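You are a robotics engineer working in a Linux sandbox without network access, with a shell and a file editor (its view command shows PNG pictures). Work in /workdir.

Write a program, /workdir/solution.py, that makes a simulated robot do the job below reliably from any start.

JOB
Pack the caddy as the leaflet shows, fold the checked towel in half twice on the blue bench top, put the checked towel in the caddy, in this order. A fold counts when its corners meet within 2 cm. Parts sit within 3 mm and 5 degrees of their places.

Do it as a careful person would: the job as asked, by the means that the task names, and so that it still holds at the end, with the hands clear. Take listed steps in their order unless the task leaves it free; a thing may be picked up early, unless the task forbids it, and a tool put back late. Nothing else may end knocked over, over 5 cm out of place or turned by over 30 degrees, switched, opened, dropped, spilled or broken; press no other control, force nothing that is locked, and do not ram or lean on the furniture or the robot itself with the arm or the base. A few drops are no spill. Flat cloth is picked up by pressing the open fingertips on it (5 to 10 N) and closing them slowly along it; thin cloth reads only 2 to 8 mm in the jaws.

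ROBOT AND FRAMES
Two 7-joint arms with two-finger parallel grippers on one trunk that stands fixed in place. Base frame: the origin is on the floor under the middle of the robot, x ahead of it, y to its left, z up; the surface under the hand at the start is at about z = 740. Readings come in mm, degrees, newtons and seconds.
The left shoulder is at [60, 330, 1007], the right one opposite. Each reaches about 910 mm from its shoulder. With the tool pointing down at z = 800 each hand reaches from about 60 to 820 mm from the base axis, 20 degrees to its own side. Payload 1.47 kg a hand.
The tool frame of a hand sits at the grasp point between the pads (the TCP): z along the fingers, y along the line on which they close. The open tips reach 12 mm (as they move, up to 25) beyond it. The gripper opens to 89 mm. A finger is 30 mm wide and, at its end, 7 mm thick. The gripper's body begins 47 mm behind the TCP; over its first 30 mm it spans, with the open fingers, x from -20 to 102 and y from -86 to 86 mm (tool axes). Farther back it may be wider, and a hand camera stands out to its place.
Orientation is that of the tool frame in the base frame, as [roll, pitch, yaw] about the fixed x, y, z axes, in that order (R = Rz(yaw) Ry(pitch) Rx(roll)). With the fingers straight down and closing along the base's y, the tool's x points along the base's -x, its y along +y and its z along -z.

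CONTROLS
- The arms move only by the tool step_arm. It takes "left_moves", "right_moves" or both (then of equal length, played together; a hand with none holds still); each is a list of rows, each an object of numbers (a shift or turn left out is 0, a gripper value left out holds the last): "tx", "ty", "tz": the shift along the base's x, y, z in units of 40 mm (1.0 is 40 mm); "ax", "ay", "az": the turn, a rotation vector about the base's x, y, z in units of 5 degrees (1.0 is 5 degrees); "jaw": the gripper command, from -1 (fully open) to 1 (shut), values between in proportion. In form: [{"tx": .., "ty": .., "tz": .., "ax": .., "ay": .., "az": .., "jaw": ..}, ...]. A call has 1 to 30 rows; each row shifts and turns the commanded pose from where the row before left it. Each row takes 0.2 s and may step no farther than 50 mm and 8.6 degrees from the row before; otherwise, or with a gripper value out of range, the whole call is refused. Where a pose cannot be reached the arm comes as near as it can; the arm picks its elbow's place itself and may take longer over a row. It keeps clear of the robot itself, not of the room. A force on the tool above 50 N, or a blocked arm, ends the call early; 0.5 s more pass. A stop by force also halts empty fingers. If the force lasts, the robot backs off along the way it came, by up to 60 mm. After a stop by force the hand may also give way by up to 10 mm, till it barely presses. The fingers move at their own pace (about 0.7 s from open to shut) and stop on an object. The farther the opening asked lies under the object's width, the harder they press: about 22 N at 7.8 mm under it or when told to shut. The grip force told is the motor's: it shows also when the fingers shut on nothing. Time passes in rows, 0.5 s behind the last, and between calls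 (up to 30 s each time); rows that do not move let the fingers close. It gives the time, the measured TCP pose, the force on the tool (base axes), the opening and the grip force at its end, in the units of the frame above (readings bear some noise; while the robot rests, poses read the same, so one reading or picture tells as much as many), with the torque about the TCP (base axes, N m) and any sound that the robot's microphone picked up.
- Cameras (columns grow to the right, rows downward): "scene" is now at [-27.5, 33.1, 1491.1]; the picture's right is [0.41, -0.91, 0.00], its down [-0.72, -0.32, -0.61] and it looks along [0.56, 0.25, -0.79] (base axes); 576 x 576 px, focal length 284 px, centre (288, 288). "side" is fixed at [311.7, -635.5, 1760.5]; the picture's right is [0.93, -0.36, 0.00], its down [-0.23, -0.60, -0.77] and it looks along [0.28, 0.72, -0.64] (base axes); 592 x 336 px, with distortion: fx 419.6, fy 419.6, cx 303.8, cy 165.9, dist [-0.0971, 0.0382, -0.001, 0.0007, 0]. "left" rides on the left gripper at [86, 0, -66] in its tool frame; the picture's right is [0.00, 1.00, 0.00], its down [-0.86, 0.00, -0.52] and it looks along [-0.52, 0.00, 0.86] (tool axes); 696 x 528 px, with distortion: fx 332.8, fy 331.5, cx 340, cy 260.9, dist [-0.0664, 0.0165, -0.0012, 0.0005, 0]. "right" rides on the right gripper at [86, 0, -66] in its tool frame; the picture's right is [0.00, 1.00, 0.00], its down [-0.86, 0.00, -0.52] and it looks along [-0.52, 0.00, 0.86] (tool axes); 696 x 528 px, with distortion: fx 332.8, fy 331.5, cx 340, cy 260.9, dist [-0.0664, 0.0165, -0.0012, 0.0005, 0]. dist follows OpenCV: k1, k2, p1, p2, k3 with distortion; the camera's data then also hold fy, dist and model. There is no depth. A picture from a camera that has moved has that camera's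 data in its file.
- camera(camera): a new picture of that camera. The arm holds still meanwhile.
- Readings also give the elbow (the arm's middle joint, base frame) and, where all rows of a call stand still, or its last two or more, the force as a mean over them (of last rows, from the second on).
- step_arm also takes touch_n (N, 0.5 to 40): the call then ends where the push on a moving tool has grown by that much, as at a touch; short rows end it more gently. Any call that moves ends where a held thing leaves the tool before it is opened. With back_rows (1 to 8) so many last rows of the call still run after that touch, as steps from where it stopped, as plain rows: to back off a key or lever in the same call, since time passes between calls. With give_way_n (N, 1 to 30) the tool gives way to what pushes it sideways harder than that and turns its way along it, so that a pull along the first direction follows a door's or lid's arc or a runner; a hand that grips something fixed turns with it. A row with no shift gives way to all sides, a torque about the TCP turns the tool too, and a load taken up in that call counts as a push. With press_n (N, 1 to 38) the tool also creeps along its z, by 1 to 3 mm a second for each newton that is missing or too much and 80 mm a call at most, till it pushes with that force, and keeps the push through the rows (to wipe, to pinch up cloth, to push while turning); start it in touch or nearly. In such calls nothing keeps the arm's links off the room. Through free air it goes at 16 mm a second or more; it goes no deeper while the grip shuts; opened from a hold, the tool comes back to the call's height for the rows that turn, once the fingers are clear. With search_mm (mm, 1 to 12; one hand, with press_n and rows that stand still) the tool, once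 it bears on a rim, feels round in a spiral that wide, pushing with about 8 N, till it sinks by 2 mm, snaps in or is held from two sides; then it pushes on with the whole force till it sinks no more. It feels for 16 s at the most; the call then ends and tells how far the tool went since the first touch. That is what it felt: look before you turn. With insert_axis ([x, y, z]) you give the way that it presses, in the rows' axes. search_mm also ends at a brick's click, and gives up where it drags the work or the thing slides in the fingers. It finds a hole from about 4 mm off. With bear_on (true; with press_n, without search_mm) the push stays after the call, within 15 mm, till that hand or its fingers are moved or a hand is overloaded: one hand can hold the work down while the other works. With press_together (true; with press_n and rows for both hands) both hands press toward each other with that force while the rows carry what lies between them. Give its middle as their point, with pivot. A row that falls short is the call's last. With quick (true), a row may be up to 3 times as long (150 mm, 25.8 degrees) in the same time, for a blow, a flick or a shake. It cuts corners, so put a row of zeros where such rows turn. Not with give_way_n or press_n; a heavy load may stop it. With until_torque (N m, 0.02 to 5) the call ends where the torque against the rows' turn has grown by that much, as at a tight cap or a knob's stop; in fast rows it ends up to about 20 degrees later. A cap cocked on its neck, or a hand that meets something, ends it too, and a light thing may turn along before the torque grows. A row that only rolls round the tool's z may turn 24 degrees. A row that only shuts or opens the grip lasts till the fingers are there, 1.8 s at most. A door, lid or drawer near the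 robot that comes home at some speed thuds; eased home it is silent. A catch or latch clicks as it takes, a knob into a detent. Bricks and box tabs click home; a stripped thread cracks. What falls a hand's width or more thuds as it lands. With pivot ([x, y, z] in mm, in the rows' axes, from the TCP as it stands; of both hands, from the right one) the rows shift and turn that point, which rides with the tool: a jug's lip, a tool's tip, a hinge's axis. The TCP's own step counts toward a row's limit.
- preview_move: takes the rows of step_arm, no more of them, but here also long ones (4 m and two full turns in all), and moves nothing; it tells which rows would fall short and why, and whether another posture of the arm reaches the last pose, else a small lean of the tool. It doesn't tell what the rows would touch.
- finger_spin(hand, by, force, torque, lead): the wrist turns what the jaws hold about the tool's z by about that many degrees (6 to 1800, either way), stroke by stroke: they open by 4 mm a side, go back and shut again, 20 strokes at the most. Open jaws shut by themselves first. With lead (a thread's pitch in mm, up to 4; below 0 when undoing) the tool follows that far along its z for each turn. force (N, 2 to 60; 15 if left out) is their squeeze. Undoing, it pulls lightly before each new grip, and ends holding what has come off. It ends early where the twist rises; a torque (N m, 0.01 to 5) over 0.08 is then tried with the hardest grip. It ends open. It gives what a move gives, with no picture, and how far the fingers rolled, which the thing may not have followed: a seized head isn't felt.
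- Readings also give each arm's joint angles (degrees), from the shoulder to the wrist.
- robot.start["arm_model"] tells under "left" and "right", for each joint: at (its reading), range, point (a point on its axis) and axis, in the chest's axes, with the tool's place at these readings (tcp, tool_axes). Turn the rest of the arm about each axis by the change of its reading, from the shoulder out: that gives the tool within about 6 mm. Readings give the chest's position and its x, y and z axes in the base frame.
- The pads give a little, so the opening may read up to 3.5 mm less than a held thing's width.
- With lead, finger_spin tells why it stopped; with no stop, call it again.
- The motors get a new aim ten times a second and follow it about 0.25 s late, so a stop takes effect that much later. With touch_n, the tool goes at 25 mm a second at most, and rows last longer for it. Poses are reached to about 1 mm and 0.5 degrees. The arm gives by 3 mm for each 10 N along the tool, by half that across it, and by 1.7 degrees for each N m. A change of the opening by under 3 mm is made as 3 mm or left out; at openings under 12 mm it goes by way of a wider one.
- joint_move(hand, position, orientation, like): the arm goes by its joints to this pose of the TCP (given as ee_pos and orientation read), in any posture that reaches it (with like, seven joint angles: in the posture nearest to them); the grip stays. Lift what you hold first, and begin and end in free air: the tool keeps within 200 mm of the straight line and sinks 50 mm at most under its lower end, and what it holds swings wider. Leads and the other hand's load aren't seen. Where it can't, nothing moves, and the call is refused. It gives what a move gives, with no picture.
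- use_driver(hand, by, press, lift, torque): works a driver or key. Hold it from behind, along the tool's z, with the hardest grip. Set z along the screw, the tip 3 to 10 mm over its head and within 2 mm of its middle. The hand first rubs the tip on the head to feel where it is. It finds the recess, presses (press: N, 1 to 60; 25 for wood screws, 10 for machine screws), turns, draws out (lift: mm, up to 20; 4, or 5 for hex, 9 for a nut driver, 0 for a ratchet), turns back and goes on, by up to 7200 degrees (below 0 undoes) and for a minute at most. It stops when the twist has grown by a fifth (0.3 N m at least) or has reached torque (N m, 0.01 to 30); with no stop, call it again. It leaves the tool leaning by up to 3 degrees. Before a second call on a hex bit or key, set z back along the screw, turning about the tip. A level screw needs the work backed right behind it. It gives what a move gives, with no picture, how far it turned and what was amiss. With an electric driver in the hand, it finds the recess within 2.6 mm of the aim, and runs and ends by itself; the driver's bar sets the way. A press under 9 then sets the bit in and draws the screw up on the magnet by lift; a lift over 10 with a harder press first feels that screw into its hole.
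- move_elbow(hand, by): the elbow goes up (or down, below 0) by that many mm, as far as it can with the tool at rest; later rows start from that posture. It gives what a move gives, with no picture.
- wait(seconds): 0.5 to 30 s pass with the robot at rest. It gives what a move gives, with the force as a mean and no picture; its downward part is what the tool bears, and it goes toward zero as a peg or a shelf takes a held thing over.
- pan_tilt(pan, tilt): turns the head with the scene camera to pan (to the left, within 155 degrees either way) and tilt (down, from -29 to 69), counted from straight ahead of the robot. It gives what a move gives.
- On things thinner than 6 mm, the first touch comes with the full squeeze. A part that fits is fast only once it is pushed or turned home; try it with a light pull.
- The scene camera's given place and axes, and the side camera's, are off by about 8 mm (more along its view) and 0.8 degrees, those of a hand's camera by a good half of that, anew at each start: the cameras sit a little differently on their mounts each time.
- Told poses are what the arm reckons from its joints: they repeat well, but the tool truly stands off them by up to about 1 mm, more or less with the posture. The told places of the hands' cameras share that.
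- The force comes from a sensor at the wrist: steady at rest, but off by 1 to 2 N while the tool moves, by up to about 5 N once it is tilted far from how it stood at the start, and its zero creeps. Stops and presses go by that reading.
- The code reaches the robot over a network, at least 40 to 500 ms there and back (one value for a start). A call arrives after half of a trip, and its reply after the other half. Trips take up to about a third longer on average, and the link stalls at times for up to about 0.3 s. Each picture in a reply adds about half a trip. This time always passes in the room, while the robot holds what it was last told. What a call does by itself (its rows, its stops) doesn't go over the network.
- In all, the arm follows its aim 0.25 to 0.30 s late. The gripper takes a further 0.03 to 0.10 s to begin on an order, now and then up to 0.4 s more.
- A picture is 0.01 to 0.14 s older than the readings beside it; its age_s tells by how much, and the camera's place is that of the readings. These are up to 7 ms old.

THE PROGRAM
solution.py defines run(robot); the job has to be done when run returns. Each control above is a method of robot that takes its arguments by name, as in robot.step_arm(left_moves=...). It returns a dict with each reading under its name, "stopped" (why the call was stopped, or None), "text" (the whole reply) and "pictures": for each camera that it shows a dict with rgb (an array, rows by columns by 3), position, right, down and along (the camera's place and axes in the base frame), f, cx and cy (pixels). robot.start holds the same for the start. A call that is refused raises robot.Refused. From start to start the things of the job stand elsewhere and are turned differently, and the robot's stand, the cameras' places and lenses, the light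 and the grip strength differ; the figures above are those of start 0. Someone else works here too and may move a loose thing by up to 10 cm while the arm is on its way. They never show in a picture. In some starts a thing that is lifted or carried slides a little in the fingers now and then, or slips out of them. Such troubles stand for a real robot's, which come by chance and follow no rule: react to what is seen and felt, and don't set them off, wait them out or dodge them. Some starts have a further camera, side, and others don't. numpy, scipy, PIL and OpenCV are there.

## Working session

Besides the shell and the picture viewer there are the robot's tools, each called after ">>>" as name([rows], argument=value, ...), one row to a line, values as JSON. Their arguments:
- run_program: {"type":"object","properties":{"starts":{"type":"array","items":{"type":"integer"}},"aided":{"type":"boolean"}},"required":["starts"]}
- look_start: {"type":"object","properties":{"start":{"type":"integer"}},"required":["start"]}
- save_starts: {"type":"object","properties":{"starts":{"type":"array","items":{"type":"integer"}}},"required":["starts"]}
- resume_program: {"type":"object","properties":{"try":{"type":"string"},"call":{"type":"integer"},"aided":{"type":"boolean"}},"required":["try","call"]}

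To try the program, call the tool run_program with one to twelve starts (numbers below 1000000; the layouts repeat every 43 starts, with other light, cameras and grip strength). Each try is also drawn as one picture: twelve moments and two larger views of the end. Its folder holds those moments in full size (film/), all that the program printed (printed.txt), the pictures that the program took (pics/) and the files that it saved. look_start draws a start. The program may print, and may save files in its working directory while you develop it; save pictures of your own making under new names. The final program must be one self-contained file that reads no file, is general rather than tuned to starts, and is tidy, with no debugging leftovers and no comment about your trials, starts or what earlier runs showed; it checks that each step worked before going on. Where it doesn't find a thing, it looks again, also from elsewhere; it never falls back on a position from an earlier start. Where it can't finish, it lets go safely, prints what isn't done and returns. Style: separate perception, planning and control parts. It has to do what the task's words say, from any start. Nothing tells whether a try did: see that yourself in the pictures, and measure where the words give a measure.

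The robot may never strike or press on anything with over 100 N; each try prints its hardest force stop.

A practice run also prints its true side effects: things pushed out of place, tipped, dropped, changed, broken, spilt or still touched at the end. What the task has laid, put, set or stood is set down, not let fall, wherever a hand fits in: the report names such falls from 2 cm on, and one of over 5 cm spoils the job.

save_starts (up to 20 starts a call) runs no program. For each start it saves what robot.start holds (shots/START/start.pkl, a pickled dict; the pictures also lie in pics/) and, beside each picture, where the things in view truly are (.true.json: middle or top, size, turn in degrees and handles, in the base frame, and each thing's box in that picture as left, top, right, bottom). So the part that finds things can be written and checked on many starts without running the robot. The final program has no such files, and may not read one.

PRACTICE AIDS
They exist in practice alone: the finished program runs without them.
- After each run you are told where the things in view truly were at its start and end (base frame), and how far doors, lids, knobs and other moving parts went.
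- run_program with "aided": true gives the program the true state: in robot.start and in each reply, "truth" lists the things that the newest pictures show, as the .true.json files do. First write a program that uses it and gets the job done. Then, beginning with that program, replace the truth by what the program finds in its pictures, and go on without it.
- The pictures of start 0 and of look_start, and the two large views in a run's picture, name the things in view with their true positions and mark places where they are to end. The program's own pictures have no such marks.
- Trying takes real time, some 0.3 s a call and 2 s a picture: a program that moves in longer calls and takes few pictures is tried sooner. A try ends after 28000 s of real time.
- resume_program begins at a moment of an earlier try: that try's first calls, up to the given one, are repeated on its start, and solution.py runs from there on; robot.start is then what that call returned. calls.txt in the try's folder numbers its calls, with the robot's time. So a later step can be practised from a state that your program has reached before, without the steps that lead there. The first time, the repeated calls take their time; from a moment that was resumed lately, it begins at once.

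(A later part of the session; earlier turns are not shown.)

View /workdir/view/a.png

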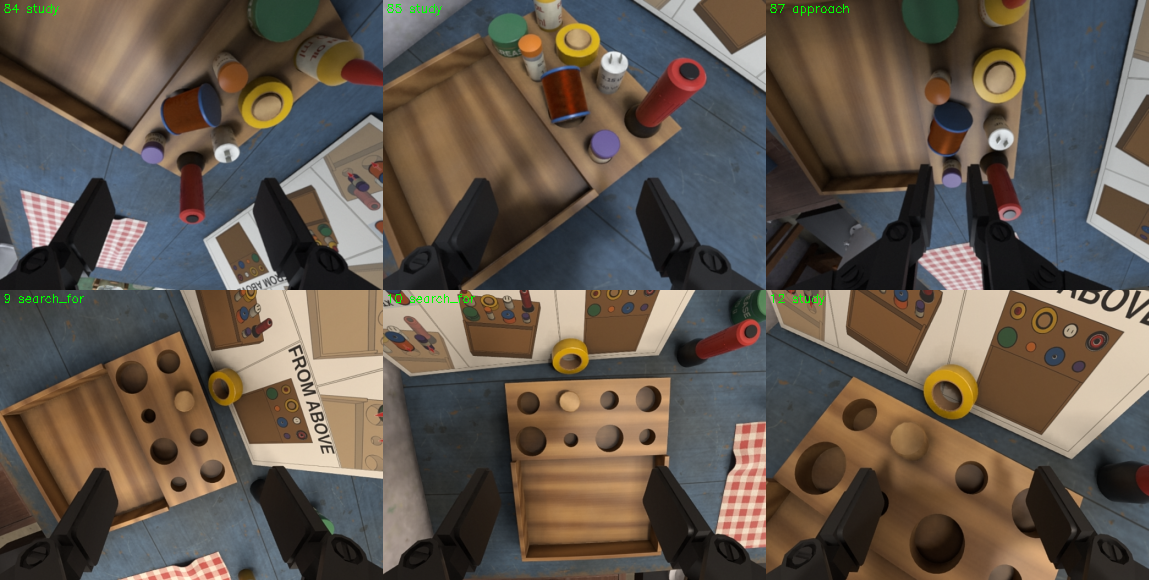

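```bash
cd /workdir; cat build.sh; wc -l src/*.py; ls; ls dev
```

```text
#!/bin/bash
# build.sh [final]
cd /workdir; python - "$@" <<'PY'
import sys
parts=['a_base','b1_view','b2_caddy','b3_parts','b4_bench','c_plan','d_ctrl','e_job']
s='\n\n\n'.join(open(f'src/{p}.py').read().strip('\n') for p in parts)+'\n'
if 'final' not in sys.argv: s+=open('dev/wrapdev.py').read()
for a in sys.argv[1:]:
    if a.endswith('.py'): s+=open(a).read()
open('solution.py','w').write(s); compile(s,'s','exec'); print(len(s.splitlines()),'lines')
PY
  268 src/a_base.py
  153 src/b1_view.py
   76 src/b2_caddy.py
  175 src/b3_parts.py
   88 src/b4_bench.py
  422 src/c_plan.py
  163 src/d_ctrl.py
  602 src/e_job.py
 1947 total
build.sh
dev
pics
runs
shots
solution.py
src
start0
view
ba0.py
common.py
dragtest.py
draw0.py
droptest.py
droptest2.py
ed.py
exp1.py
exp2.py
exp3.py
exp4.py
exp5.py
exp6.py
exp_p1.py
exp_p2.py
exp_t2.py
exp_t3.py
exp_t4.py
exp_t5.py
exp_t6.py
exp_t7.py
exp_t8.py
explib.py
gains.pkl
keys.py
kin.py
knock.py
lastpics.py
lay.py
layouts.pkl
leaf.py
lg.sh
m0.npy
mc.py
mcdraw.py
mkresume.py
mounts.pkl
multi.py
pl.py
post.py
py
seats.py
see_exp.py
seepics.py
spread.py
src_bak_057
t1.py
t_all.py
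t_askew.py
t_askew_list.py
t_askew_plan.py
t_bench.py
t_cad.py
t_col.py
t_dim.py
t_drops.py
t_f2.py
t_f3.py
t_lay.py
t_moves.py
t_parts.py
t_parts2.py
t_plan.py
t_reach.py
t_route.py
t_seatrate.py
t_slide.py
t_slide2.py
t_slide_v.py
t_slips.py
t_slips2.py
tab.py
tail.py
tow.py
tow2.py
v.py
vp.py
wrapdev.py
```

```bash
cd /workdir; cat src/a_base.py src/b1_view.py src/b2_caddy.py
```

```text
"""Pack the caddy as its leaflet shows, fold the checked towel twice and lay it in the caddy's tray.

Lengths are in mm and angles in degrees, along the base's axes, but heights count from the bench top.
A pose is [x, y, z, azimuth, tilt, roll]: the tool's x (the camera's side) points to the azimuth, a
tilt leans the fingers that way, and a roll leans them 90 degrees to the left of it.
"""
from dataclasses import dataclass, field, replace
from functools import cached_property, lru_cache
from itertools import islice, product

import cv2
import numpy as np
from scipy.optimize import least_squares
from scipy.spatial.transform import Rotation


# ======================================================================================
# The things of the job
# ======================================================================================

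@dataclass(frozen=True)
class Kind:
    """A part. Its profile lists, from the foot up, (top height, lower radius, upper radius, colour).
    Its mark is the colour to look for and the height at which it shows."""
    name: str
    seat: tuple
    profile: tuple
    tip_height: float
    grip_radius: float
    mark: tuple
    on_peg: bool = False

    @property
    def height(self):
        return self.profile[-1][0]

    @property
    def radius(self):
        return max(section[1] for section in self.profile)

    @property
    def stands_on_head(self):
        return self.profile[-1][2] > 0.8 * self.radius and self.profile != self.profile[:1]

    @property
    def sections(self):
        bottoms = [0] + [section[0] for section in self.profile]
        return [(bottom, *section) for bottom, section in zip(bottoms, self.profile)]


# In the leaflet's order, with their seats in the caddy's frame.
KINDS = (
    Kind("tape roll", (-30.1, 126.1), ((19, 27, 27, "yellow"),), 2.5, 27, ("yellow", 19), on_peg=True),
    Kind("oil bottle", (-94.1, 126.1), ((21, 17, 17, "amber"), (57, 17, 17, "label"), (66, 17, 17, "amber"),
                                        (77, 17, 8, "amber"), (110, 8, 3, "red")), 44, 17, ("amber", 66)),
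    Kind("torch", (94.1, 126.1), ((26, 20, 20, "black"), (36, 20, 14, "black"), (108, 14, 14, "red"),
                                  (110, 7, 7, "black")), 48, 14, ("red", 85)),
    Kind("capacitor", (32.0, 126.1), ((60, 14, 14, "white"), (69, 8, 8, None)), 29, 14, ("white", 50)),
    Kind("solder tube", (-30.1, 65.1), ((63, 11, 11, "label"), (74, 11.5, 11.5, "orange")), 36, 11.5, ("orange", 70)),
    Kind("grease tin", (-94.1, 65.1), ((1, 23, 23, "white"), (47, 24, 24, "green")), 26, 24, ("green", 24)),
    Kind("fuse tube", (94.1, 65.1), ((20, 13, 13, "purple"), (41, 13, 13, "label"), (54, 13.5, 13.5, "purple")),
         26, 13.5, ("purple", 50)),
    Kind("wire reel", (32.0, 65.1), ((4, 22, 22, "blue"), (46, 21, 21, "copper"), (50, 22, 22, "blue")),
         26, 22, ("copper", 25)),
)

# Each colour is one or more ranges of hue, saturation and value, once the bench has been given BENCH_RGB.
BENCH_RGB = np.array([74.0, 92.0, 108.0])
COLOURS = {
    "bench": [(198, 216, 0.16, 0.42, 45, 170)],
    "wood": [(24, 37, 0.28, 0.6, 45, 215)],
    "cloth": [(-12, 15, 0.2, 0.75, 75, 400), (-180, 180, 0, 0.22, 165, 400)],
    "check": [(-12, 12, 0.4, 0.72, 75, 400)],
    "white": [(-180, 180, 0, 0.14, 70, 400)],
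    "label": [(-180, 180, 0, 0.2, 45, 400)],
    "black": [(-180, 180, 0, 1, 0, 50)],
    "red": [(-8, 9, 0.5, 0.9, 45, 400)],
    "copper": [(14, 26, 0.63, 1, 35, 400)],
    "orange": [(21, 33, 0.6, 0.85, 100, 400), (21, 58, 0.28, 0.7, 230, 400)],
    "amber": [(38, 55, 0.42, 0.85, 45, 400)],
    "yellow": [(42, 53, 0.55, 0.95, 60, 400), (42, 62, 0.3, 0.95, 230, 400)],
    "green": [(128, 160, 0.22, 0.6, 35, 400)],
    "blue": [(209, 224, 0.47, 0.8, 40, 400), (209, 224, 0.25, 0.8, 185, 400)],
    "purple": [(236, 275, 0.18, 0.55, 40, 400)],
}

USUAL_BENCH_HEIGHT = 835.0
BENCH_SIZE, GAP_TO_WALLS = (810.0, 1080.0), 35.0
WORK_MIDDLE = np.array([550.0, 270.0])
CADDY_HALF = (128.3, 158.3)
BLOCK_FROM_Y = 34.0
BLOCK_Z, WALL_Z, FLOOR_Z, PEG_Z = 30.0, 39.5, 8.0, 52.0
PEG_RADIUS, HOLE_PLAY = 15.5, 0.5
TRAY_MIDDLE, TRAY_HALF = (0.0, -58.0), (119.0, 91.0)
LEAFLET_HALF_WIDTH, LEAFLET_DEPTH, LEAFLET_HEIGHT, LEAFLET_LEAN = 210.0, 193.0, 265.0, 134.0

TOWEL_Z, OVERHANG, TOWARD_CORNERS = 1.5, 20.0, 36.0

SIDE = {"left": 1, "right": -1}
SHOULDER = {"left": np.array([60.0, 330.0, 172.0]), "right": np.array([60.0, -330.0, 172.0])}
FULL_OPENING, TIP_LENGTH = 89.0, 24.5
CAMERA_IN_HAND = np.array([86.0, 0.0, -66.0])
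WRIST_IN_HAND, WRIST_RADIUS = np.array([-76.0, 0.0, -247.0]), 72.0
UP = np.array([0.0, 0.0, 1.0])


class Trouble(Exception):
    """A step did not work."""


# ======================================================================================
# Geometry
# ======================================================================================

def wrap(angle):
    return (angle + 180) % 360 - 180


def heading(angle):
    return np.array([np.cos(np.radians(angle)), np.sin(np.radians(angle))])


def bearing(vector):
    return float(np.degrees(np.arctan2(vector[1], vector[0])))


def leaning(azimuths, leans):
    """Directions that lean from upright toward the azimuths."""
    return at_height((heading(azimuths) * np.sin(np.radians(leans))).T, np.cos(np.radians(leans)))


def length(vector):
    return float(np.linalg.norm(vector))


def unit(vectors):
    return vectors / np.maximum(np.linalg.norm(vectors, axis=-1, keepdims=True), 1e-9)


def at_height(points, z):
    points = np.asarray(points, float)[..., :2]
    return np.concatenate([points, np.broadcast_to(z, points.shape[:-1])[..., None]], -1)


def pose_of(x, y, z, azimuth=0.0, tilt=0.0, roll=0.0):
    return np.array([x, y, z, azimuth, tilt, roll], float)


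def shifted(pose, x=0.0, y=0.0, z=0.0):
    return pose + pose_of(x, y, z)


def axes_of(pose):
    return Rotation.from_euler("xyz", [180 + pose[5], -pose[4], pose[3]], degrees=True).as_matrix()


def between(start, goal, step, turn):
    """Evenly spaced poses after start, up to goal."""
    change = goal - start
    angle = np.hypot(abs(change[3]) + abs(change[5]), change[4])
    count = int(max(1, np.ceil(length(change[:3]) / step), np.ceil(angle / turn)))
    return [start + change * k / count for k in range(1, count + 1)]


def tip_reach(opening):
    """How far the fingertips reach beyond the TCP."""
    return np.sqrt(55 ** 2 - (opening / 2 - 9) ** 2) - 30.04


@dataclass(frozen=True)
class Frame:
    """A place and a turn in the plane of the bench."""
    x: float
    y: float
    yaw: float

    @property
    def origin(self):
        return np.array([self.x, self.y])

    @property
    def axes(self):
        return np.array([heading(self.yaw), heading(self.yaw + 90)])

    def to_base(self, points):
        return np.asarray(points, float)[..., :2] @ self.axes + self.origin

    def to_local(self, points):
        return (np.asarray(points, float)[..., :2] - self.origin) @ self.axes.T


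@dataclass(frozen=True)
class Part:
    """Where a part is: the middle of its foot, and its axis from there."""
    kind: Kind
    foot: np.ndarray
    axis: np.ndarray = field(default_factory=UP.copy)

    @property
    def middle(self):
        return self.foot + self.axis * self.kind.height / 2

    @property
    def waist(self):
        """The point on its axis where it is held."""
        return self.middle + self.axis * (self.kind.tip_height + 17 - self.kind.height / 2) * np.sign(95 - self.lean)

    @property
    def mark(self):
        return self.foot + self.axis * self.kind.mark[1]

    @property
    def lean(self):
        return float(np.degrees(np.arccos(np.clip(self.axis[2], -1, 1))))

    @property
    def standing(self):
        return abs(self.lean - 90) > 80

    @property
    def lying(self):
        return abs(self.lean - 90) < 3

    @property
    def askew(self):
        return not self.standing and not self.lying

    @property
    def points(self):
        """Points on rings round its sections."""
        across = unit(np.cross(self.axis, [0.6, 0.8, 0.01]))
        ring = heading(np.arange(0, 360, 30)).T @ [across, np.cross(self.axis, across)]
        return np.concatenate([self.foot + self.axis * height + ring * radius for bottom, top, lower, upper, _ in self.kind.sections
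                               for height, radius in np.linspace((bottom, lower), (top, upper), 2 + (top - bottom) // 18)])

    @property
    def ground(self):
        return self.middle[2] - abs(self.axis[2]) * self.kind.height / 2 - length(self.axis[:2]) * self.kind.radius

    def carried(self, start, goal):
        """The part after the hand that holds it has gone from one pose to another."""
        turn = axes_of(goal) @ axes_of(start).T
        return Part(self.kind, goal[:3] + turn @ (self.foot - start[:3]), turn @ self.axis)


def seated(kind, caddy):
    return Part(kind, at_height(caddy.to_base(kind.seat), BLOCK_Z if kind.on_peg else FLOOR_Z))


def finger_outline(opening):
    """A finger's outer side from its tip to the gripper's body, as (half width in x, y, z) in the tool frame."""
    half, tip = opening / 2, tip_reach(opening)
    knuckle = (np.interp(opening, [18, 45, 89], [61, 72, 86]), np.interp(opening, [18, 45, 89], [-38, -46, -65]))
    return np.array([(15, half + 7.5, tip), (15, half + 10, tip - 20), (16, half + 26, tip - 42),
                     (20, *knuckle), (24, 54, -100)])


def rectangle(x0, x1, y0, y1):
    return np.array([(x0, y0), (x1, y0), (x1, y1), (x0, y1)], float)


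def box_points(low, high, spacing):
    """Points on the faces of a box."""
    ticks = [np.linspace(a, b, int(np.ceil((b - a) / spacing)) + 1) for a, b in zip(low, high)]
    points = np.stack(np.meshgrid(*ticks), -1).reshape(-1, 3)
    return points[((points == low) | (points == high)).any(1)]


# ======================================================================================
# Perception: pictures
# ======================================================================================

def colour_likeness(shades, colour):
    def within(value, low, high, fade):
        return np.clip(1 - np.maximum(low - value, value - high) / fade, 0, 1)

    hue, saturation, value = cv2.split(shades)
    return np.max([within(wrap(hue - (h0 + h1) / 2), (h0 - h1) / 2, (h1 - h0) / 2, 7) * within(saturation, s0, s1, 0.09)
                   * within(value, v0, v1, 25) for h0, h1, s0, s1, v0, v1 in COLOURS[colour]], 0).astype(np.float32)


def white_balance(views):
    """The gains that give the bench top its known colour."""
    pixels = np.concatenate([view.rgb[::4, ::4][view.free[::4, ::4] > 0] for view in views]) + 1
    blueness = pixels[:, 2] / pixels[:, 0]
    return BENCH_RGB / np.median(pixels[blueness > np.percentile(blueness, 62)], 0)


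class View:
    """A picture of a hand's camera, rid of its distortion, with the hand's pose and opening."""

    def __init__(self, picture, pose, opening, level, mount, gains):
        self.lens = np.array([[picture["f"], 0, picture["cx"]], [0, picture.get("fy", picture["f"]), picture["cy"]], [0, 0, 1]])
        self.size = picture["rgb"].shape[1::-1]
        maps = cv2.initUndistortRectifyMap(self.lens, np.array(picture.get("dist", np.zeros(5)), float), None,
                                           self.lens, self.size, cv2.CV_32FC1)
        self.rgb = cv2.GaussianBlur(cv2.remap(picture["rgb"].astype(np.float32), *maps, cv2.INTER_CUBIC,
                                              borderMode=cv2.BORDER_REPLICATE), (0, 0), 0.7).clip(0, 255)
        self.told_position = np.array(picture["position"]) - UP * level
        self.told_axes = Rotation.from_matrix(np.column_stack([picture[axis] for axis in ("right", "down", "along")])).as_matrix()
        self.pose, self.opening, self.gains = pose, opening, gains
        self.likenesses = {}
        self.calibrate(mount)

    def calibrate(self, mount):
        """Takes the mount as known, or as unknown if it is None."""
        self.remount(np.zeros(6) if mount is None else mount)
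        self.free = self.beside_hand(24 if mount is None else 4)

    def remount(self, mount):
        """Corrects the camera's told place by a shift and a turn in its own axes."""
        self.position = self.told_position + self.told_axes @ mount[:3]
        self.axes = self.told_axes @ Rotation.from_rotvec(mount[3:6], degrees=True).as_matrix()

    def project(self, points):
        seen = (np.asarray(points) - self.position) @ self.axes @ self.lens.T
        return np.clip(seen[..., :2] / np.maximum(seen[..., 2:], 1.0), -4000, 4000)

    def on_plane(self, pixels, z):
        rays = at_height(pixels, 1.0) @ np.linalg.inv(self.lens).T @ self.axes.T
        return self.position + rays * ((z - self.position[2]) / np.minimum(rays[..., 2:], -0.05))

    def sample(self, image, pixels):
        """The image's values at the pixels, and zero outside it."""
        flat = np.asarray(pixels, np.float32).reshape(-1, 2)
        padded = np.concatenate([flat, np.zeros((-len(flat) % 512 or 512, 2), np.float32)]).reshape(-1, 512, 2)
        values = cv2.remap(image, padded, None, cv2.INTER_LINEAR)
        return values.reshape(-1, *image.shape[2:])[:len(flat)].reshape(*pixels.shape[:-1], *image.shape[2:])

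    def blank(self, value=0.0):
        return np.full(self.size[::-1], value, np.float32)

    def paint(self, image, points, value, grow=0):
        """Fills the outline of the points' convex hull."""
        hull = cv2.convexHull(np.round(self.project(points) * 8).astype(np.int32))
        cv2.fillConvexPoly(image, hull, value, shift=3)
        if grow:
            cv2.polylines(image, [hull], True, value, 2 * grow, shift=3)
        return image

    def beside_hand(self, grow):
        """One where the picture shows something other than the hand itself."""
        free = self.blank(1.0)
        outline, axes = finger_outline(self.opening), axes_of(self.pose)
        inner = np.interp(outline[:, 2], [-47, tip_reach(self.opening) - 40], [5, self.opening / 2])
        for side in (-1, 1):
            rings = [[(across * x, side * edge, z) for across in (-1, 1) for edge in (y, inside)]
                     for (x, y, z), inside in zip(outline, inner)]
            for ring, following in zip(rings, rings[1:]):
                self.paint(free, self.pose[:3] + np.array(ring + following) @ axes.T, 0.0, grow)
        self.paint(free, self.pose[:3] + box_points((-22, -52, -70), (22, 52, -47), 200) @ axes.T, 0.0, grow)
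        free[[0, 1, -2, -1]] = free[:, [0, 1, -2, -1]] = 0
        return free

    @cached_property
    def shades(self):
        return cv2.cvtColor((self.rgb * self.gains + 3).astype(np.float32), cv2.COLOR_RGB2HSV)

    @cached_property
    def slopes(self):
        """The products xx, xy and yy of the picture's slopes, summed over its colours."""
        levels = np.log(self.rgb * self.gains + 15).astype(np.float32)
        x, y = (cv2.Sobel(levels, -1, *order, scale=1 / 8) for order in ((1, 0), (0, 1)))
        return cv2.GaussianBlur(np.dstack([(x * x).sum(2), (x * y).sum(2), (y * y).sum(2)]), (0, 0), 0.7)

    def likeness(self, colour):
        """How much each pixel has the colour, from 0 to 1."""
        if colour not in self.likenesses:
            self.likenesses[colour] = colour_likeness(self.shades, colour)
        return self.likenesses[colour]


def from_above(views, colour, middle, reach, z, scale):
    """How much a level square round middle has the colour, from -1 to 1, and zero where no picture shows it.
    Rows run along x and columns along y."""
    ticks = np.arange(-(reach // scale), reach // scale + 1) * scale
    points = at_height(np.stack(np.meshgrid(ticks, ticks, indexing="ij"), -1) + middle[:2], z)
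    votes = sum(view.sample(np.dstack([(2 * view.likeness(colour) - 1) * view.free, view.free]), view.project(points))
                for view in views)
    return votes[..., 0] / np.maximum(votes[..., 1], 1)


def find_pattern(views, pattern, middle, reach, z, yaws, scale=3):
    """For each yaw the best place, within reach of middle, for a level pattern of (colour, weight, outline) patches.
    Gives (score up to 1, frame), best first."""
    half = int(max(np.linalg.norm(outline, axis=1).max() for _, _, outline in pattern) // scale) + 1
    plans = {colour: from_above(views, colour, middle, reach + half * scale, z, scale) for colour, _, _ in pattern}
    found = []
    for yaw in yaws:
        scores = 0
        for colour, plan in plans.items():
            kernel = np.zeros((2 * half + 1,) * 2, np.float32)
            for _, weight, outline in (patch for patch in pattern if patch[0] == colour):
                corners = (Frame(0, 0, yaw).to_base(outline) / scale + half)[:, ::-1]
                patch = cv2.fillConvexPoly(np.zeros_like(kernel), np.round(corners * 16).astype(np.int32), 1.0, shift=4)
                kernel += patch * weight / patch.sum()
            scores = scores + cv2.matchTemplate(plan, kernel, cv2.TM_CCORR)
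        place = (np.array(np.unravel_index(np.argmax(scores), scores.shape)) - len(scores) // 2) * scale + middle[:2]
        found.append((scores.max() / sum(abs(weight) for _, weight, _ in pattern), Frame(*place, yaw)))
    return sorted(found, key=lambda item: -item[0])


def find_edges(view, image, free, points, across, span):
    """Where the image falls most steeply within span pixels of each point, going across.
    Gives those pixels, the edge's normals in the picture and which of them were found."""
    pixels = view.project(points)
    along = unit(view.project(points + np.cross(across, UP)) - pixels)
    normals = along @ [[0, 1], [-1, 0]]
    normals *= np.sign(np.sum(normals * (view.project(points + across) - pixels), 1))[:, None]
    offsets = np.arange(-span - 1.5, span + 1.6, 0.5)
    lines = pixels[:, None] + offsets[:, None] * normals[:, None]
    values = sum(view.sample(image, lines + slide * along[:, None]) for slide in (-1.5, 0, 1.5)) / 3
    falls = values[:, :-4] - values[:, 4:]
    best = np.clip(np.argmax(falls * (1 - 0.3 * (offsets[2:-2] / span) ** 2), 1), 1, falls.shape[1] - 2)
    before, peak, after = (falls[np.arange(len(points)), best + k] for k in (-1, 0, 1))
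    fine = np.clip(0.5 * (before - after) / np.minimum(before - 2 * peak + after, -1e-6), -1, 1)
    visible = view.sample(free, lines).min(1) > 0.99
    found = visible & (peak > 5) & (peak >= before) & (peak >= after)
    return pixels + (offsets[2:-2][best] + 0.5 * fine)[:, None] * normals, normals, found, visible


# ======================================================================================
# Perception: the caddy, and the camera's place on the hand
# ======================================================================================

def outline_caddy(views, middle, reach, yaws):
    """The score and the rough frame of the caddy, from its wooden outline, which looks the same half a turn on."""
    x, y = CADDY_HALF
    pattern = [("wood", 2, rectangle(-x, x, -y, y))]
    for side in (-1, 1):
        for weight, width in ((1, -15), (-1, 15)):
            pattern += [("wood", weight, rectangle(side * x, side * (x + width), -y, y)),
                        ("wood", weight, rectangle(-x, x, side * y, side * (y + width)))]
    return find_pattern(views, pattern, middle, reach, BLOCK_Z, yaws)[0]


def caddy_edges(view, caddy, packed):
    """The caddy's edges as (points, ways across them, the image that falls that way), in its own frame."""
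    ring = np.array([heading(angle) for angle in range(0, 360, 10)])
    empty = [kind for kind in KINDS if not kind.on_peg and kind not in packed]
    rims = [at_height(np.array(kind.seat) + ring * (kind.profile[0][1] + HOLE_PLAY), BLOCK_Z) for kind in empty]
    eye = caddy.to_local(view.position)
    sides, outwards = [], []
    for axis in (0, 1):
        for sign in (-1, 1):
            points = np.zeros((24, 3))
            points[:, axis] = sign * CADDY_HALF[axis]
            points[:, 1 - axis] = np.linspace(-0.92, 0.92, 24) * CADDY_HALF[1 - axis]
            if sign * eye[axis] < CADDY_HALF[axis]:
                points[:, 2] = np.where(points[:, 1] < BLOCK_FROM_Y, WALL_Z, BLOCK_Z)
            sides.append(points)
            outwards.append(np.tile(sign * np.eye(3)[axis], (24, 1)))
    edges = [(np.concatenate(sides), np.concatenate(outwards), view.rgb[..., 0] - view.rgb[..., 2])]
    if rims:
        edges.append((np.concatenate(rims), np.tile(at_height(-ring, 0), (len(rims), 1)), view.rgb[..., 0].copy()))
    return edges


def beside_parts(view, parts, grow=3):
    free = view.free.copy()
    for part in parts:
        view.paint(free, part.points, 0.0, grow)
    return free


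def fit_caddy(views, scene, spans, mount=None):
    """Fits the caddy's edges to the pictures; given a mount, also the camera's place on the hand.
    Gives the caddy, how much higher it seems than it should, the mount and the share of edges that fit."""
    caddy = scene.caddy
    values = np.concatenate([[caddy.x, caddy.y, caddy.yaw, 0], [] if mount is None else mount])
    frees = [beside_parts(view, scene.parts) for view in views]
    edges = [caddy_edges(view, caddy, scene.packed) for view in views]
    trust = np.array([0, 0, 0, 0.3] if mount is None else [0, 0, 0, 0, 0.1, 0.1, 0.1, 1, 1, 1])

    def place(values, points):
        if mount is not None:
            for view in views:
                view.remount(values[4:])
        return at_height(Frame(*values[:3]).to_base(points), points[:, 2] + values[3])

    def misses(values, matches):
        return np.concatenate([np.sum((view.project(place(values, points)) - pixels) * normals, 1)
                               for view, points, pixels, normals in matches] + [values * trust])

    for span in spans:
        matches, in_sight = [], 0
        for view, free, view_edges in zip(views, frees, edges):
            for points, across, image in view_edges:
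                across = at_height(across[:, :2] @ Frame(*values[:3]).axes, 0)
                pixels, normals, found, visible = find_edges(view, image, free, place(values, points), across, span)
                matches.append((view, points[found], pixels[found], normals[found]))
                in_sight += visible.sum()
        values = least_squares(misses, values, args=(matches,), loss="cauchy", f_scale=max(0.5, span / 6), max_nfev=12).x
    fitting = np.sum(np.abs(misses(values, matches)[:-len(values)]) < 1.2)
    return Frame(*values[:3]), values[3], values[4:], fitting / max(in_sight, 30)
```

```bash
cd /workdir; cat src/b3_parts.py src/b4_bench.py src/d_ctrl.py
```

```text
# ======================================================================================
# Perception: the parts
# ======================================================================================

@lru_cache(maxsize=None)
def model_of(kind):
    """A part as seen from its own x side. The skin: points, normals as long as their patches are large, colours.
    The rims: points, the normals of the two faces that meet there, colours. The flanks: radii, heights, colours."""
    skin, rims, flanks = [], [], []
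    sections = kind.sections

    def normal(section, radial):
        return unit(radial * (section[1] - section[0]) + UP * (section[2] - section[3]))

    for index, section in enumerate(sections):
        bottom, top, lower, upper, colour = section
        if colour is None:
            continue
        following = sections[index + 1] if index + 1 < len(sections) else (top, top + 1, 0, 0, None)
        count = int(np.ceil((top - bottom) / 8))
        for share in (np.arange(count) + 0.5) / count:
            radius, height = lower + (upper - lower) * share, bottom + (top - bottom) * share
            flanks += [(side * radius, height, colour) for side in (-1, 1) if top - bottom > 5]
            for radial in at_height([heading(angle) for angle in (-60, -30, 0, 30, 60)], 0):
                skin.append((radial * radius + UP * height, normal(section, radial) * radius * (top - bottom) / count * 0.6, colour))
        for index_round, radial in enumerate(at_height([heading(angle) for angle in range(0, 360, 15)], 0)):
            ends = [(top, upper, following[2], UP)] * (upper - following[2] > 2) + [(0, lower, 0, -UP)] * (index == 0)
            for height, outer, inner, outward_axis in ends:
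                rims.append((radial * outer + UP * height, normal(section, radial), outward_axis, colour))
                if index_round % 2:
                    ring = radial * (0.78 * outer + 0.22 * inner) + UP * height
                    skin.append((ring, outward_axis * (outer ** 2 - inner ** 2) * np.pi / 12, colour))
            if upper - following[2] <= 2 and colour != following[4] and index_round % 2:
                rims.append((radial * upper + UP * top, normal(section, radial), normal(following, radial), colour))
    return [[np.array(column) for column in zip(*rows)] for rows in (skin, rims, flanks)]


def judge_part(view, free, kind, feet, axes, floor):
    """For each placing of a part: how well the picture agrees with it, and what share of it is in sight.
    What lies below floor is hidden."""
    (skin, normals, skin_colours), (rims, first, second, rim_colours), (radii, heights, flank_colours) = model_of(kind)
    side = unit(np.cross(axes, view.position - feet))
    basis = np.stack([np.cross(side, axes), side, axes], 1)
    eye = np.einsum("nij,nj->ni", basis, view.position - feet)[:, None]

    def locate(points):
        placed = feet[:, None] + points @ basis
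        pixels = view.project(placed)
        return pixels, view.sample(free, pixels), placed[..., 2] > floor - 1

    def likeness(pixels, colours):
        values = np.zeros(pixels.shape[:-1])
        for colour in set(colours):
            values[:, colours == colour] = view.sample(view.likeness(colour), pixels[:, colours == colour])
        return values

    def mean(values, weights):
        return np.sum(values * weights, 1) / np.maximum(weights.sum(1), 1e-3)

    pixels, seen, bare = locate(skin)
    facing = np.maximum(np.sum(normals * unit(eye - skin), -1), 0) * bare
    inside = mean(likeness(pixels, skin_colours), facing * seen)
    in_sight = mean(seen, facing)

    grazing = np.clip(np.abs(radii) / np.maximum(eye[..., 0], 1), 0, 1)
    flank_normals = np.stack([grazing, np.sign(radii) * np.sqrt(1 - grazing ** 2), 0 * grazing], -1)
    faces = [np.sum(face * (eye - rims), -1) > 0 for face in (first, second)]
    steepness = eye[..., 0] / np.linalg.norm(eye - UP * heights[:, None], axis=-1) * (grazing < 1)
    count = len(feet)
    points = np.concatenate([np.tile(rims, (count, 1, 1)), flank_normals * np.abs(radii)[:, None] + UP * heights[:, None]], 1)
    tangents = np.concatenate([unit(np.cross(rims, UP)), np.tile(UP, (len(radii), 1))])
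    outwards = np.concatenate([np.tile(unit(first + second), (count, 1, 1)), flank_normals], 1)
    shown = np.concatenate([faces[0] | faces[1], 2 * steepness], 1)
    outline = np.concatenate([faces[0] ^ faces[1], 2 * steepness], 1)
    pixels, seen, bare = locate(points)
    x, y = np.moveaxis(unit(view.project(feet[:, None] + (points + tangents) @ basis) - pixels), -1, 0)
    xx, xy, yy = np.moveaxis(view.sample(view.slopes, pixels), -1, 0)
    across, along = (np.sqrt(np.abs(value)) for value in (xx * y * y - 2 * xy * x * y + yy * x * x, xx * x * x + 2 * xy * x * y + yy * y * y))
    sharpness = np.maximum(across - along, 0)
    edges = mean(sharpness / (sharpness + 0.12), shown * seen * bare)
    pixels, seen, bare = locate(points + 4 * outwards)
    outside = mean(likeness(pixels, np.concatenate([rim_colours, flank_colours])), outline * seen)
    return 0.6 * (inside - outside) + edges, in_sight


def rate_part(sights, kind, feet, axes, floor=-50.0):
    """The agreement of the (view, free pixels) pairs with each placing of a part. Most of it has to be above floor."""
    judged = np.array([judge_part(view, free, kind, feet, axes, floor) for view, free in sights])
    above = feet[:, 2] + axes[:, 2] * kind.height / 2 > floor
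    return np.sum(judged[:, 0] * judged[:, 1], 0) / (judged[:, 1].sum(0) + 0.12) * above


def climb(rate, steps):
    """Finds the changes that are rated best, by ever finer grids. Gives their rating and the changes."""
    grid = np.array(list(product((0, -1, 1, -2, 2) if len(steps) < 4 else (0, -1.5, 1.5), repeat=len(steps)))) * steps
    best = grid[0]
    for share in (1, 1, 0.5, 0.5, 0.25, 0.25, 0.12):
        ratings = rate(best + grid * share)
        best = best + grid[np.argmax(ratings)] * share
    return ratings.max(), best


def sights_of(views, parts, near=None):
    """The views, each with its pixels that are not taken by the parts; given a point, only by those in front of it."""
    return [(view, beside_parts(view, [part for part in parts if near is None
                                       or length(part.middle - view.position) < length(near - view.position)]))
            for view in views]


def refine_part(sights, part, floor=-50.0, free=False):
    """The rating and the better place of a part, which keeps its lean and its height unless it is free."""
    kind, steps = part.kind, (2, 2, 5, 5, 3)[:5 if free else 2 if part.standing else 3]

    def placed(changes):
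        x, y, turn, lean, z = np.pad(changes, ((0, 0), (0, 5 - len(steps)))).T
        axes = leaning(bearing(part.axis) + turn, part.lean + lean)
        return part.mark + np.column_stack([x, y, z]) - axes * kind.mark[1], axes

    rating, changes = climb(lambda rows: rate_part(sights, kind, *placed(rows), floor), steps)
    feet, axes = placed(changes[None])
    return rating, Part(kind, feet[0], axes[0])


def refine_best(sights, kind, feet, axes, floor=-50.0, free=False):
    """The rating and the place of the best part that comes of refining a few unlike ones among the placings."""
    ratings, results = rate_part(sights, kind, feet, axes, floor), []
    while len(results) < 4 and ratings.max() > 0:
        best = np.argmax(ratings)
        results.append(refine_part(sights, Part(kind, feet[best], axes[best]), floor, free))
        ratings[(np.linalg.norm(feet - feet[best], axis=1) < 14) & (axes @ axes[best] > 0.8)] = 0
    return max(results, key=lambda result: result[0], default=(0.0, None))


def find_held_part(view, part):
    """The part in the fingers: lower than it was thought to be, if it has clearly slid down."""
    slides, shifts = (grid.reshape(-1, 1) for grid in np.meshgrid(np.arange(-6, part.kind.height - part.kind.tip_height, 2), (0, -2, 2)))
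    feet = part.foot - slides * UP + shifts * at_height(heading(view.pose[3]), 0)
    ratings = rate_part([(view, view.free)], part.kind, feet, np.tile(part.axis, (len(feet), 1)), BLOCK_Z)
    slid = ratings.max() > max(ratings[slides[:, 0] < 7].max() + 0.08, 0.35)
    return replace(part, foot=part.foot - slides[ratings.argmax()] * UP * slid)


def share_in_sight(sights, part, floor=-50.0):
    return max(judge_part(view, free, part.kind, part.foot[None], part.axis[None], floor)[1][0] for view, free in sights)


def turned_about(kind, marks, azimuths, leans):
    """Feet and axes of a part with its mark at each of the points, leaning in each of the ways."""
    axes = leaning(*np.array(list(product(azimuths, leans))).T)
    return (marks[:, None] - axes * kind.mark[1]).reshape(-1, 3), np.tile(axes, (len(marks), 1))


def search_part(sights, kind, spots, stance):
    """The rating and the place of the part in this stance at one of the spots (x, y, height of the ground)."""
    colour, height = kind.mark
    marks = spots + UP * (kind.radius, height, kind.height - height)[stance]
    near_marks = marks[:, None] + 0.8 * kind.grip_radius * at_height(heading(np.arange(0, 360, 90)).T, 0)
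    votes = 0
    for view, free in sights:
        likeness = cv2.dilate(view.likeness(colour), np.ones((5, 5))) * free
        votes += np.column_stack([view.sample(likeness, view.project(near_marks)).mean(1), view.sample(free, view.project(marks))])
    shares = votes[:, 0] / (votes[:, 1] + 0.2)
    best = np.argsort(-shares)[:2500 if stance else 300]
    spots = spots[best[shares[best] > 0.15]]
    if not len(spots):
        return 0.0, None
    if stance:
        return refine_best(sights, kind, spots + UP * kind.height * (stance < 0), np.tile(UP * stance, (len(spots), 1)))
    return refine_best(sights, kind, *turned_about(kind, spots + UP * kind.radius, range(0, 360, 20), [90]))


def search_askew(sights, part, floor):
    """The rating and the place of a part that may lean any way, with its mark near the given part's."""
    marks = part.mark + list(product((-8, 0, 8), (-8, 0, 8), range(-27, 28, 9)))
    return refine_best(sights, part.kind, *turned_about(part.kind, marks, range(0, 360, 30), range(18, 163, 18)), floor, free=True)
# ======================================================================================
# Perception: the bench, the leaflet and the towel
# ======================================================================================

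def find_bench_corner(views):
    """The bench's near right corner, if its edges show. Their paint may be worn, so brightness has the last word."""
    near, right = -200, -300
    pattern = [("bench", 1, rectangle(near, near + 12, right, 400)), ("bench", -1, rectangle(near - 15, near, right, 400)),
               ("bench", -1, rectangle(near - 70, near - 20, right, 400)), ("cloth", -1, rectangle(near - 70, near - 20, right, 400)),
               ("bench", 1, rectangle(near, 300, right, right + 12)), ("bench", -1, rectangle(near, 300, right - 15, right))]
    corner = find_pattern(views, pattern, WORK_MIDDLE - (120, 90), 150, 0, [0])[0][1].to_base((near, right))
    for axis, channels, worn in ((0, (1, 1, 1), 10), (1, (0, 0, 1), 0)):
        across = -np.eye(3)[axis]
        points = at_height(corner, 0) + across * worn + np.arange(20, 700, 4)[:, None] * np.eye(3)[1 - axis]
        places = []
        for view in views:
            bare = view.free * (cv2.dilate(view.likeness("check"), np.ones((9, 9))) < 0.5)
            pixels, _, found, _ = find_edges(view, view.rgb @ np.float32(channels), bare.astype(np.float32), points,
                                             np.tile(across, (len(points), 1)), 9)
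            places.extend(view.on_plane(pixels[found], 0)[:, axis])
        agreeing = np.abs(np.subtract.outer(places, places)) < 1.5
        if len(places) < 20 or agreeing.sum(1).max() < 20:
            return None
        corner[axis] = np.mean(np.array(places)[agreeing[agreeing.sum(1).argmax()]])
    return corner


def find_leaflet(views):
    """The score and the frame of the leaflet: the middle of its front edge, with x pointing to its back."""
    half = LEAFLET_HALF_WIDTH
    pattern = [("white", 2, rectangle(2, 14, -half, half)), ("white", -2, rectangle(-20, -3, -half, half))]
    for side in (-1, 1):
        pattern += [("white", 0.5, rectangle(2, 14, side * (half - 40), side * (half - 3))),
                    ("white", -0.5, rectangle(-4, 8, side * (half + 8), side * (half + 45)))]
    return find_pattern(views, pattern, WORK_MIDDLE + (80, 350), 260, 0, range(-30, 31, 2))[0]


def find_towel(views, middle, reach, z, scale=1.5):
    """Points on the outline of the checked cloth, if there is any within reach of middle."""
    def disc(diameter):
        return cv2.getStructuringElement(cv2.MORPH_ELLIPSE, (int(diameter / scale) | 1,) * 2)

    cloth, red = ((from_above(views, colour, middle, reach, z, scale) > 0).astype(np.uint8) for colour in ("cloth", "check"))
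    cloth = cv2.morphologyEx(cloth & cv2.dilate(red, disc(60)), cv2.MORPH_CLOSE, disc(7))
    count, patches = cv2.connectedComponents(cv2.morphologyEx(cloth, cv2.MORPH_OPEN, disc(5)))
    reds = np.bincount(patches[(red > 0) & (patches > 0)], minlength=count) * scale ** 2
    if reds.max() < 2000:
        return None
    outline = max(cv2.findContours((patches == reds.argmax()).astype(np.uint8), cv2.RETR_EXTERNAL, cv2.CHAIN_APPROX_NONE)[0], key=len)
    return (outline[:, 0, ::-1] - len(patches) // 2) * scale + middle[:2]


def shows_all_round(views, outline, z):
    """Whether the pictures show what lies just outside the outline, so that it is not cut short."""
    outside = at_height(outline + 5 * unit(outline - outline.mean(0)), z)
    return np.mean(sum(view.sample(view.free, view.project(outside)) for view in views) < 0.5) < 0.01


def pinch_offset(view):
    """How far the middle of the towel's end is to the side of the black fingers that pinch it. It needs no
    calibrated camera, as the cloth is redder than blue and the bench is not."""
    frame, sideways = Frame(*view.pose[:2], view.pose[3]), np.arange(-160, 161)

    def colours(ahead, z):
        return view.sample(view.rgb, view.project(at_height(frame.to_base(np.stack(np.meshgrid(ahead, sideways), -1)), z)))

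    below = colours(np.arange(-20, 26, 3), TOWEL_Z)
    bare = sideways[np.sum(below[..., 0] > below[..., 2], 1) < 3]
    middle = (bare[bare < -40].max(initial=-160) + bare[bare > 40].min(initial=160)) / 2
    reds = colours([15], view.pose[2] - 14)[np.abs(sideways) < 24, 0, 0]
    fingers = np.flatnonzero(reds < 0.7 * reds.min() + 0.3 * np.percentile(reds, 80)) - len(reds) // 2
    return middle - (fingers[0] + fingers[-1]) / 2 if len(fingers) else middle


@dataclass(frozen=True)
class Cloth:
    """The smallest rectangle round the towel, and the towel's corners, from (-x, -y) round to (-x, +y)."""
    frame: Frame
    size: np.ndarray
    corners: np.ndarray

    @staticmethod
    def around(outline, yaw):
        """The rectangle's x is the side that points most nearly along yaw."""
        box = cv2.boxPoints(cv2.minAreaRect(outline.astype(np.float32)))
        frame = Frame(*box.mean(0), yaw + (bearing(box[1] - box[0]) - yaw + 45) % 90 - 45)
        local = frame.to_local(outline)
        return Cloth(frame, np.ptp(local, axis=0), outline[np.argmax(local @ rectangle(-1, 1, -1, 1).T, 0)])
# ======================================================================================
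# Control
# ======================================================================================

EASY_POSTURE = [0.0, -10.0, 0.0, 105.0, 0.0, 90.0, 0.0]
WOUND, STUCK = 70, 130
GIVE_PER_NEWTON = 0.5


def jaw_command(opening):
    return float(np.clip(1 - 2 * opening / FULL_OPENING, -1, 1))


def row_from(start, goal):
    turn = Rotation.from_matrix(axes_of(goal) @ axes_of(start).T).as_rotvec(degrees=True)
    return dict(zip(("tx", "ty", "tz", "ax", "ay", "az"), map(float, [*(goal - start)[:3] / 40, *turn / 5])))


def pause(rows):
    return [{"tx": 0.0}] * rows


class Hands:
    """The two arms, moved by poses."""

    def __init__(self, robot):
        self.robot = robot
        self.level = USUAL_BENCH_HEIGHT
        self.state = robot.wait(seconds=0.5)

    def pose(self, hand):
        position = self.state[f"{hand}_ee_pos"] - UP * self.level
        roll, pitch, yaw = self.state[f"{hand}_orientation"]
        wound = outward(hand, position) + SIDE[hand] * self.state[f"{hand}_joint angles"][6]
        return pose_of(*position, wound + wrap(yaw - wound), -pitch, wrap(roll - 180))

    def opening(self, hand):
        return self.state[f"{hand}_grip_width"]

    def force(self, hand):
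        return np.array(self.state[f"{hand}_contact_force"])

    def picture(self, hand):
        return self.robot.camera(camera=hand)["pictures"][hand]

    def rows(self, paths, step, turn):
        """Rows that lead each hand through its poses, all hands in time with each other."""
        rows = {hand: [] for hand in paths}
        current = {hand: self.pose(hand) for hand in paths}
        for goals in zip(*paths.values()):
            count = max(len(between(current[hand], goal, step, turn)) for hand, goal in zip(paths, goals))
            for hand, goal in zip(paths, goals):
                poses = np.linspace(current[hand], goal, count + 1)
                if length(goal - current[hand]) > 0.05 or len(paths) > 1:
                    rows[hand] += [row_from(a, b) for a, b in zip(poses, poses[1:])]
                current[hand] = goal
        return {hand: hand_rows or pause(1) for hand, hand_rows in rows.items()}

    def play(self, rows, **options):
        """Plays rows of any number. Tells why they were stopped, if they were."""
        for first in range(0, len(next(iter(rows.values()))), 30):
            try:
                self.state = self.robot.step_arm(**{f"{hand}_moves": rows[hand][first:first + 30] for hand in rows}, **options)
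            except self.robot.Refused as refusal:
                raise Trouble(str(refusal)) from refusal
            if self.state["stopped"]:
                break
        return self.state["stopped"]

    def move_both(self, paths, step=40, turn=8, opening=None, settle=0, slack=1):
        """Moves through free air, and checks the arrival."""
        rows = {hand: hand_rows + pause(settle) for hand, hand_rows in self.rows(paths, step, turn).items()}
        if opening is not None:
            rows = {hand: [dict(row, jaw=jaw_command(opening)) for row in hand_rows] for hand, hand_rows in rows.items()}
        stopped = self.play(rows)
        if stopped:
            raise Trouble(stopped)
        for hand, path in paths.items():
            if not self.is_at(hand, path[-1], slack):
                raise Trouble(f"the {hand} hand did not get to its pose")

    def is_at(self, hand, pose, slack=1):
        miss = self.pose(hand) - pose
        return length(miss[:3]) < 9 * slack and length(wrap(miss[3:])) < 5 * slack

    def move(self, hand, *path, **options):
        self.move_both({hand: path}, **options)

    def feel(self, hand, goal, force, step=5):
        """Moves slowly toward goal. Tells whether the hand touched something on the way."""
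        return bool(self.play(self.rows({hand: [goal]}, step, 4), touch_n=force))

    def grip(self, hands, openings, **options):
        """Takes the jaws through the openings, one a row."""
        self.play({hand: [{"jaw": jaw_command(opening)} for opening in openings] for hand in hands}, **options)

    def shut(self, hands, start, end, step, **options):
        """Closes the jaws slowly from one opening to another, and then grips."""
        self.grip(hands, [*np.arange(start, end, -step), 0, 0, 0, 0], **options)

    def holds(self, hand):
        return self.state[f"{hand}_gripper_force"] > 4 and self.opening(hand) > 1

    def push_home(self, hand, radius):
        """Presses down and feels round for a hole, and then backs away from the side load that is left."""
        before = self.force(hand)
        self.play({hand: pause(3)}, press_n=10, search_mm=radius, insert_axis=[0, 0, -1])
        load = np.clip(self.force(hand) - before, -14, 14)
        self.play({hand: [row_from(np.zeros(6), pose_of(*load[:2] * GIVE_PER_NEWTON, 0))] + pause(1)})

    def slide(self, hand, change, force):
        """Keeps pressing with the fingertips while the pose changes."""
        start = self.pose(hand)
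        poses = [start, *between(start, start + change, 12, 5)]
        self.play({hand: pause(3) + [row_from(a, b) for a, b in zip(poses, poses[1:])] + pause(2)}, press_n=force)

    def put_down(self, hand):
        """Lowers what the hand holds till it rests, lets it go and rises."""
        if self.holds(hand):
            pose = self.pose(hand)
            self.feel(hand, pose_of(*pose[:2], TIP_LENGTH + 3, *pose[3:]), 3)
        self.grip([hand], [min(self.opening(hand) + 20, FULL_OPENING)] * 3)
        pose = self.pose(hand)
        rise = max(170 - pose[2], 0)
        inward = -heading(outward(hand, pose)) * max(-reach_to_spare(hand, shifted(pose, z=rise)), 0)
        self.play(self.rows({hand: [shifted(pose, z=rise / 2), shifted(pose, *inward, rise)]}, 20, 8))

    def winding(self, hand):
        """How far the joints that turn along the arm have drifted from the middle of their ranges."""
        angles = self.state[f"{hand}_joint angles"]
        return max(abs(angles[0]) - 30, abs(angles[2]), abs(angles[4]) - 30)

    def tool_at(self, hand, angles):
        """The tool's position and orientation, as the robot reads them, at these joint angles."""
        model, chest = self.robot.start["arm_model"][hand], np.array(self.state["chest axes"]).T
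        position, axes = np.array(model["tcp"]), np.array(model["tool_axes"]).T
        for change, point, axis in list(zip(angles - model["at"], model["point"], model["axis"]))[::-1]:
            turn = Rotation.from_rotvec(change * np.array(axis), degrees=True).as_matrix()
            position, axes = point + turn @ (position - point), turn @ axes
        return self.state["chest position"] + chest @ position, Rotation.from_matrix(chest @ axes).as_euler("xyz", degrees=True)

    def swing(self, hand, position, orientation, like):
        """Moves by the joints. Tells whether that could be done."""
        try:
            self.state = self.robot.joint_move(hand=hand, position=list(map(float, position)),
                                               orientation=list(map(float, orientation)), like=list(map(float, like)))
        except self.robot.Refused:
            return False
        return True

    def unwind(self, hand):
        """Takes the arm to its easy posture: at once, or else by stages that turn a flipped wrist back.
        The hand has to be far from everything."""
        rest = self.state[f"{hand}_ee_pos"], self.state[f"{hand}_orientation"]
        if self.swing(hand, *rest, EASY_POSTURE):
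            return
        start = np.array(self.state[f"{hand}_joint angles"])
        stages = [start] + [np.array([0, -25, 0, 120, twist * start[4], bend, twist * start[6]])
                            for twist, bend in ((1, 0.4 * start[5]), (1, 35), (0, 40))]
        for stage, following in zip(stages, stages[1:]):
            for angles in ((stage + following) / 2, following):
                self.swing(hand, *self.tool_at(hand, angles), angles)
        self.swing(hand, *rest, EASY_POSTURE)
```

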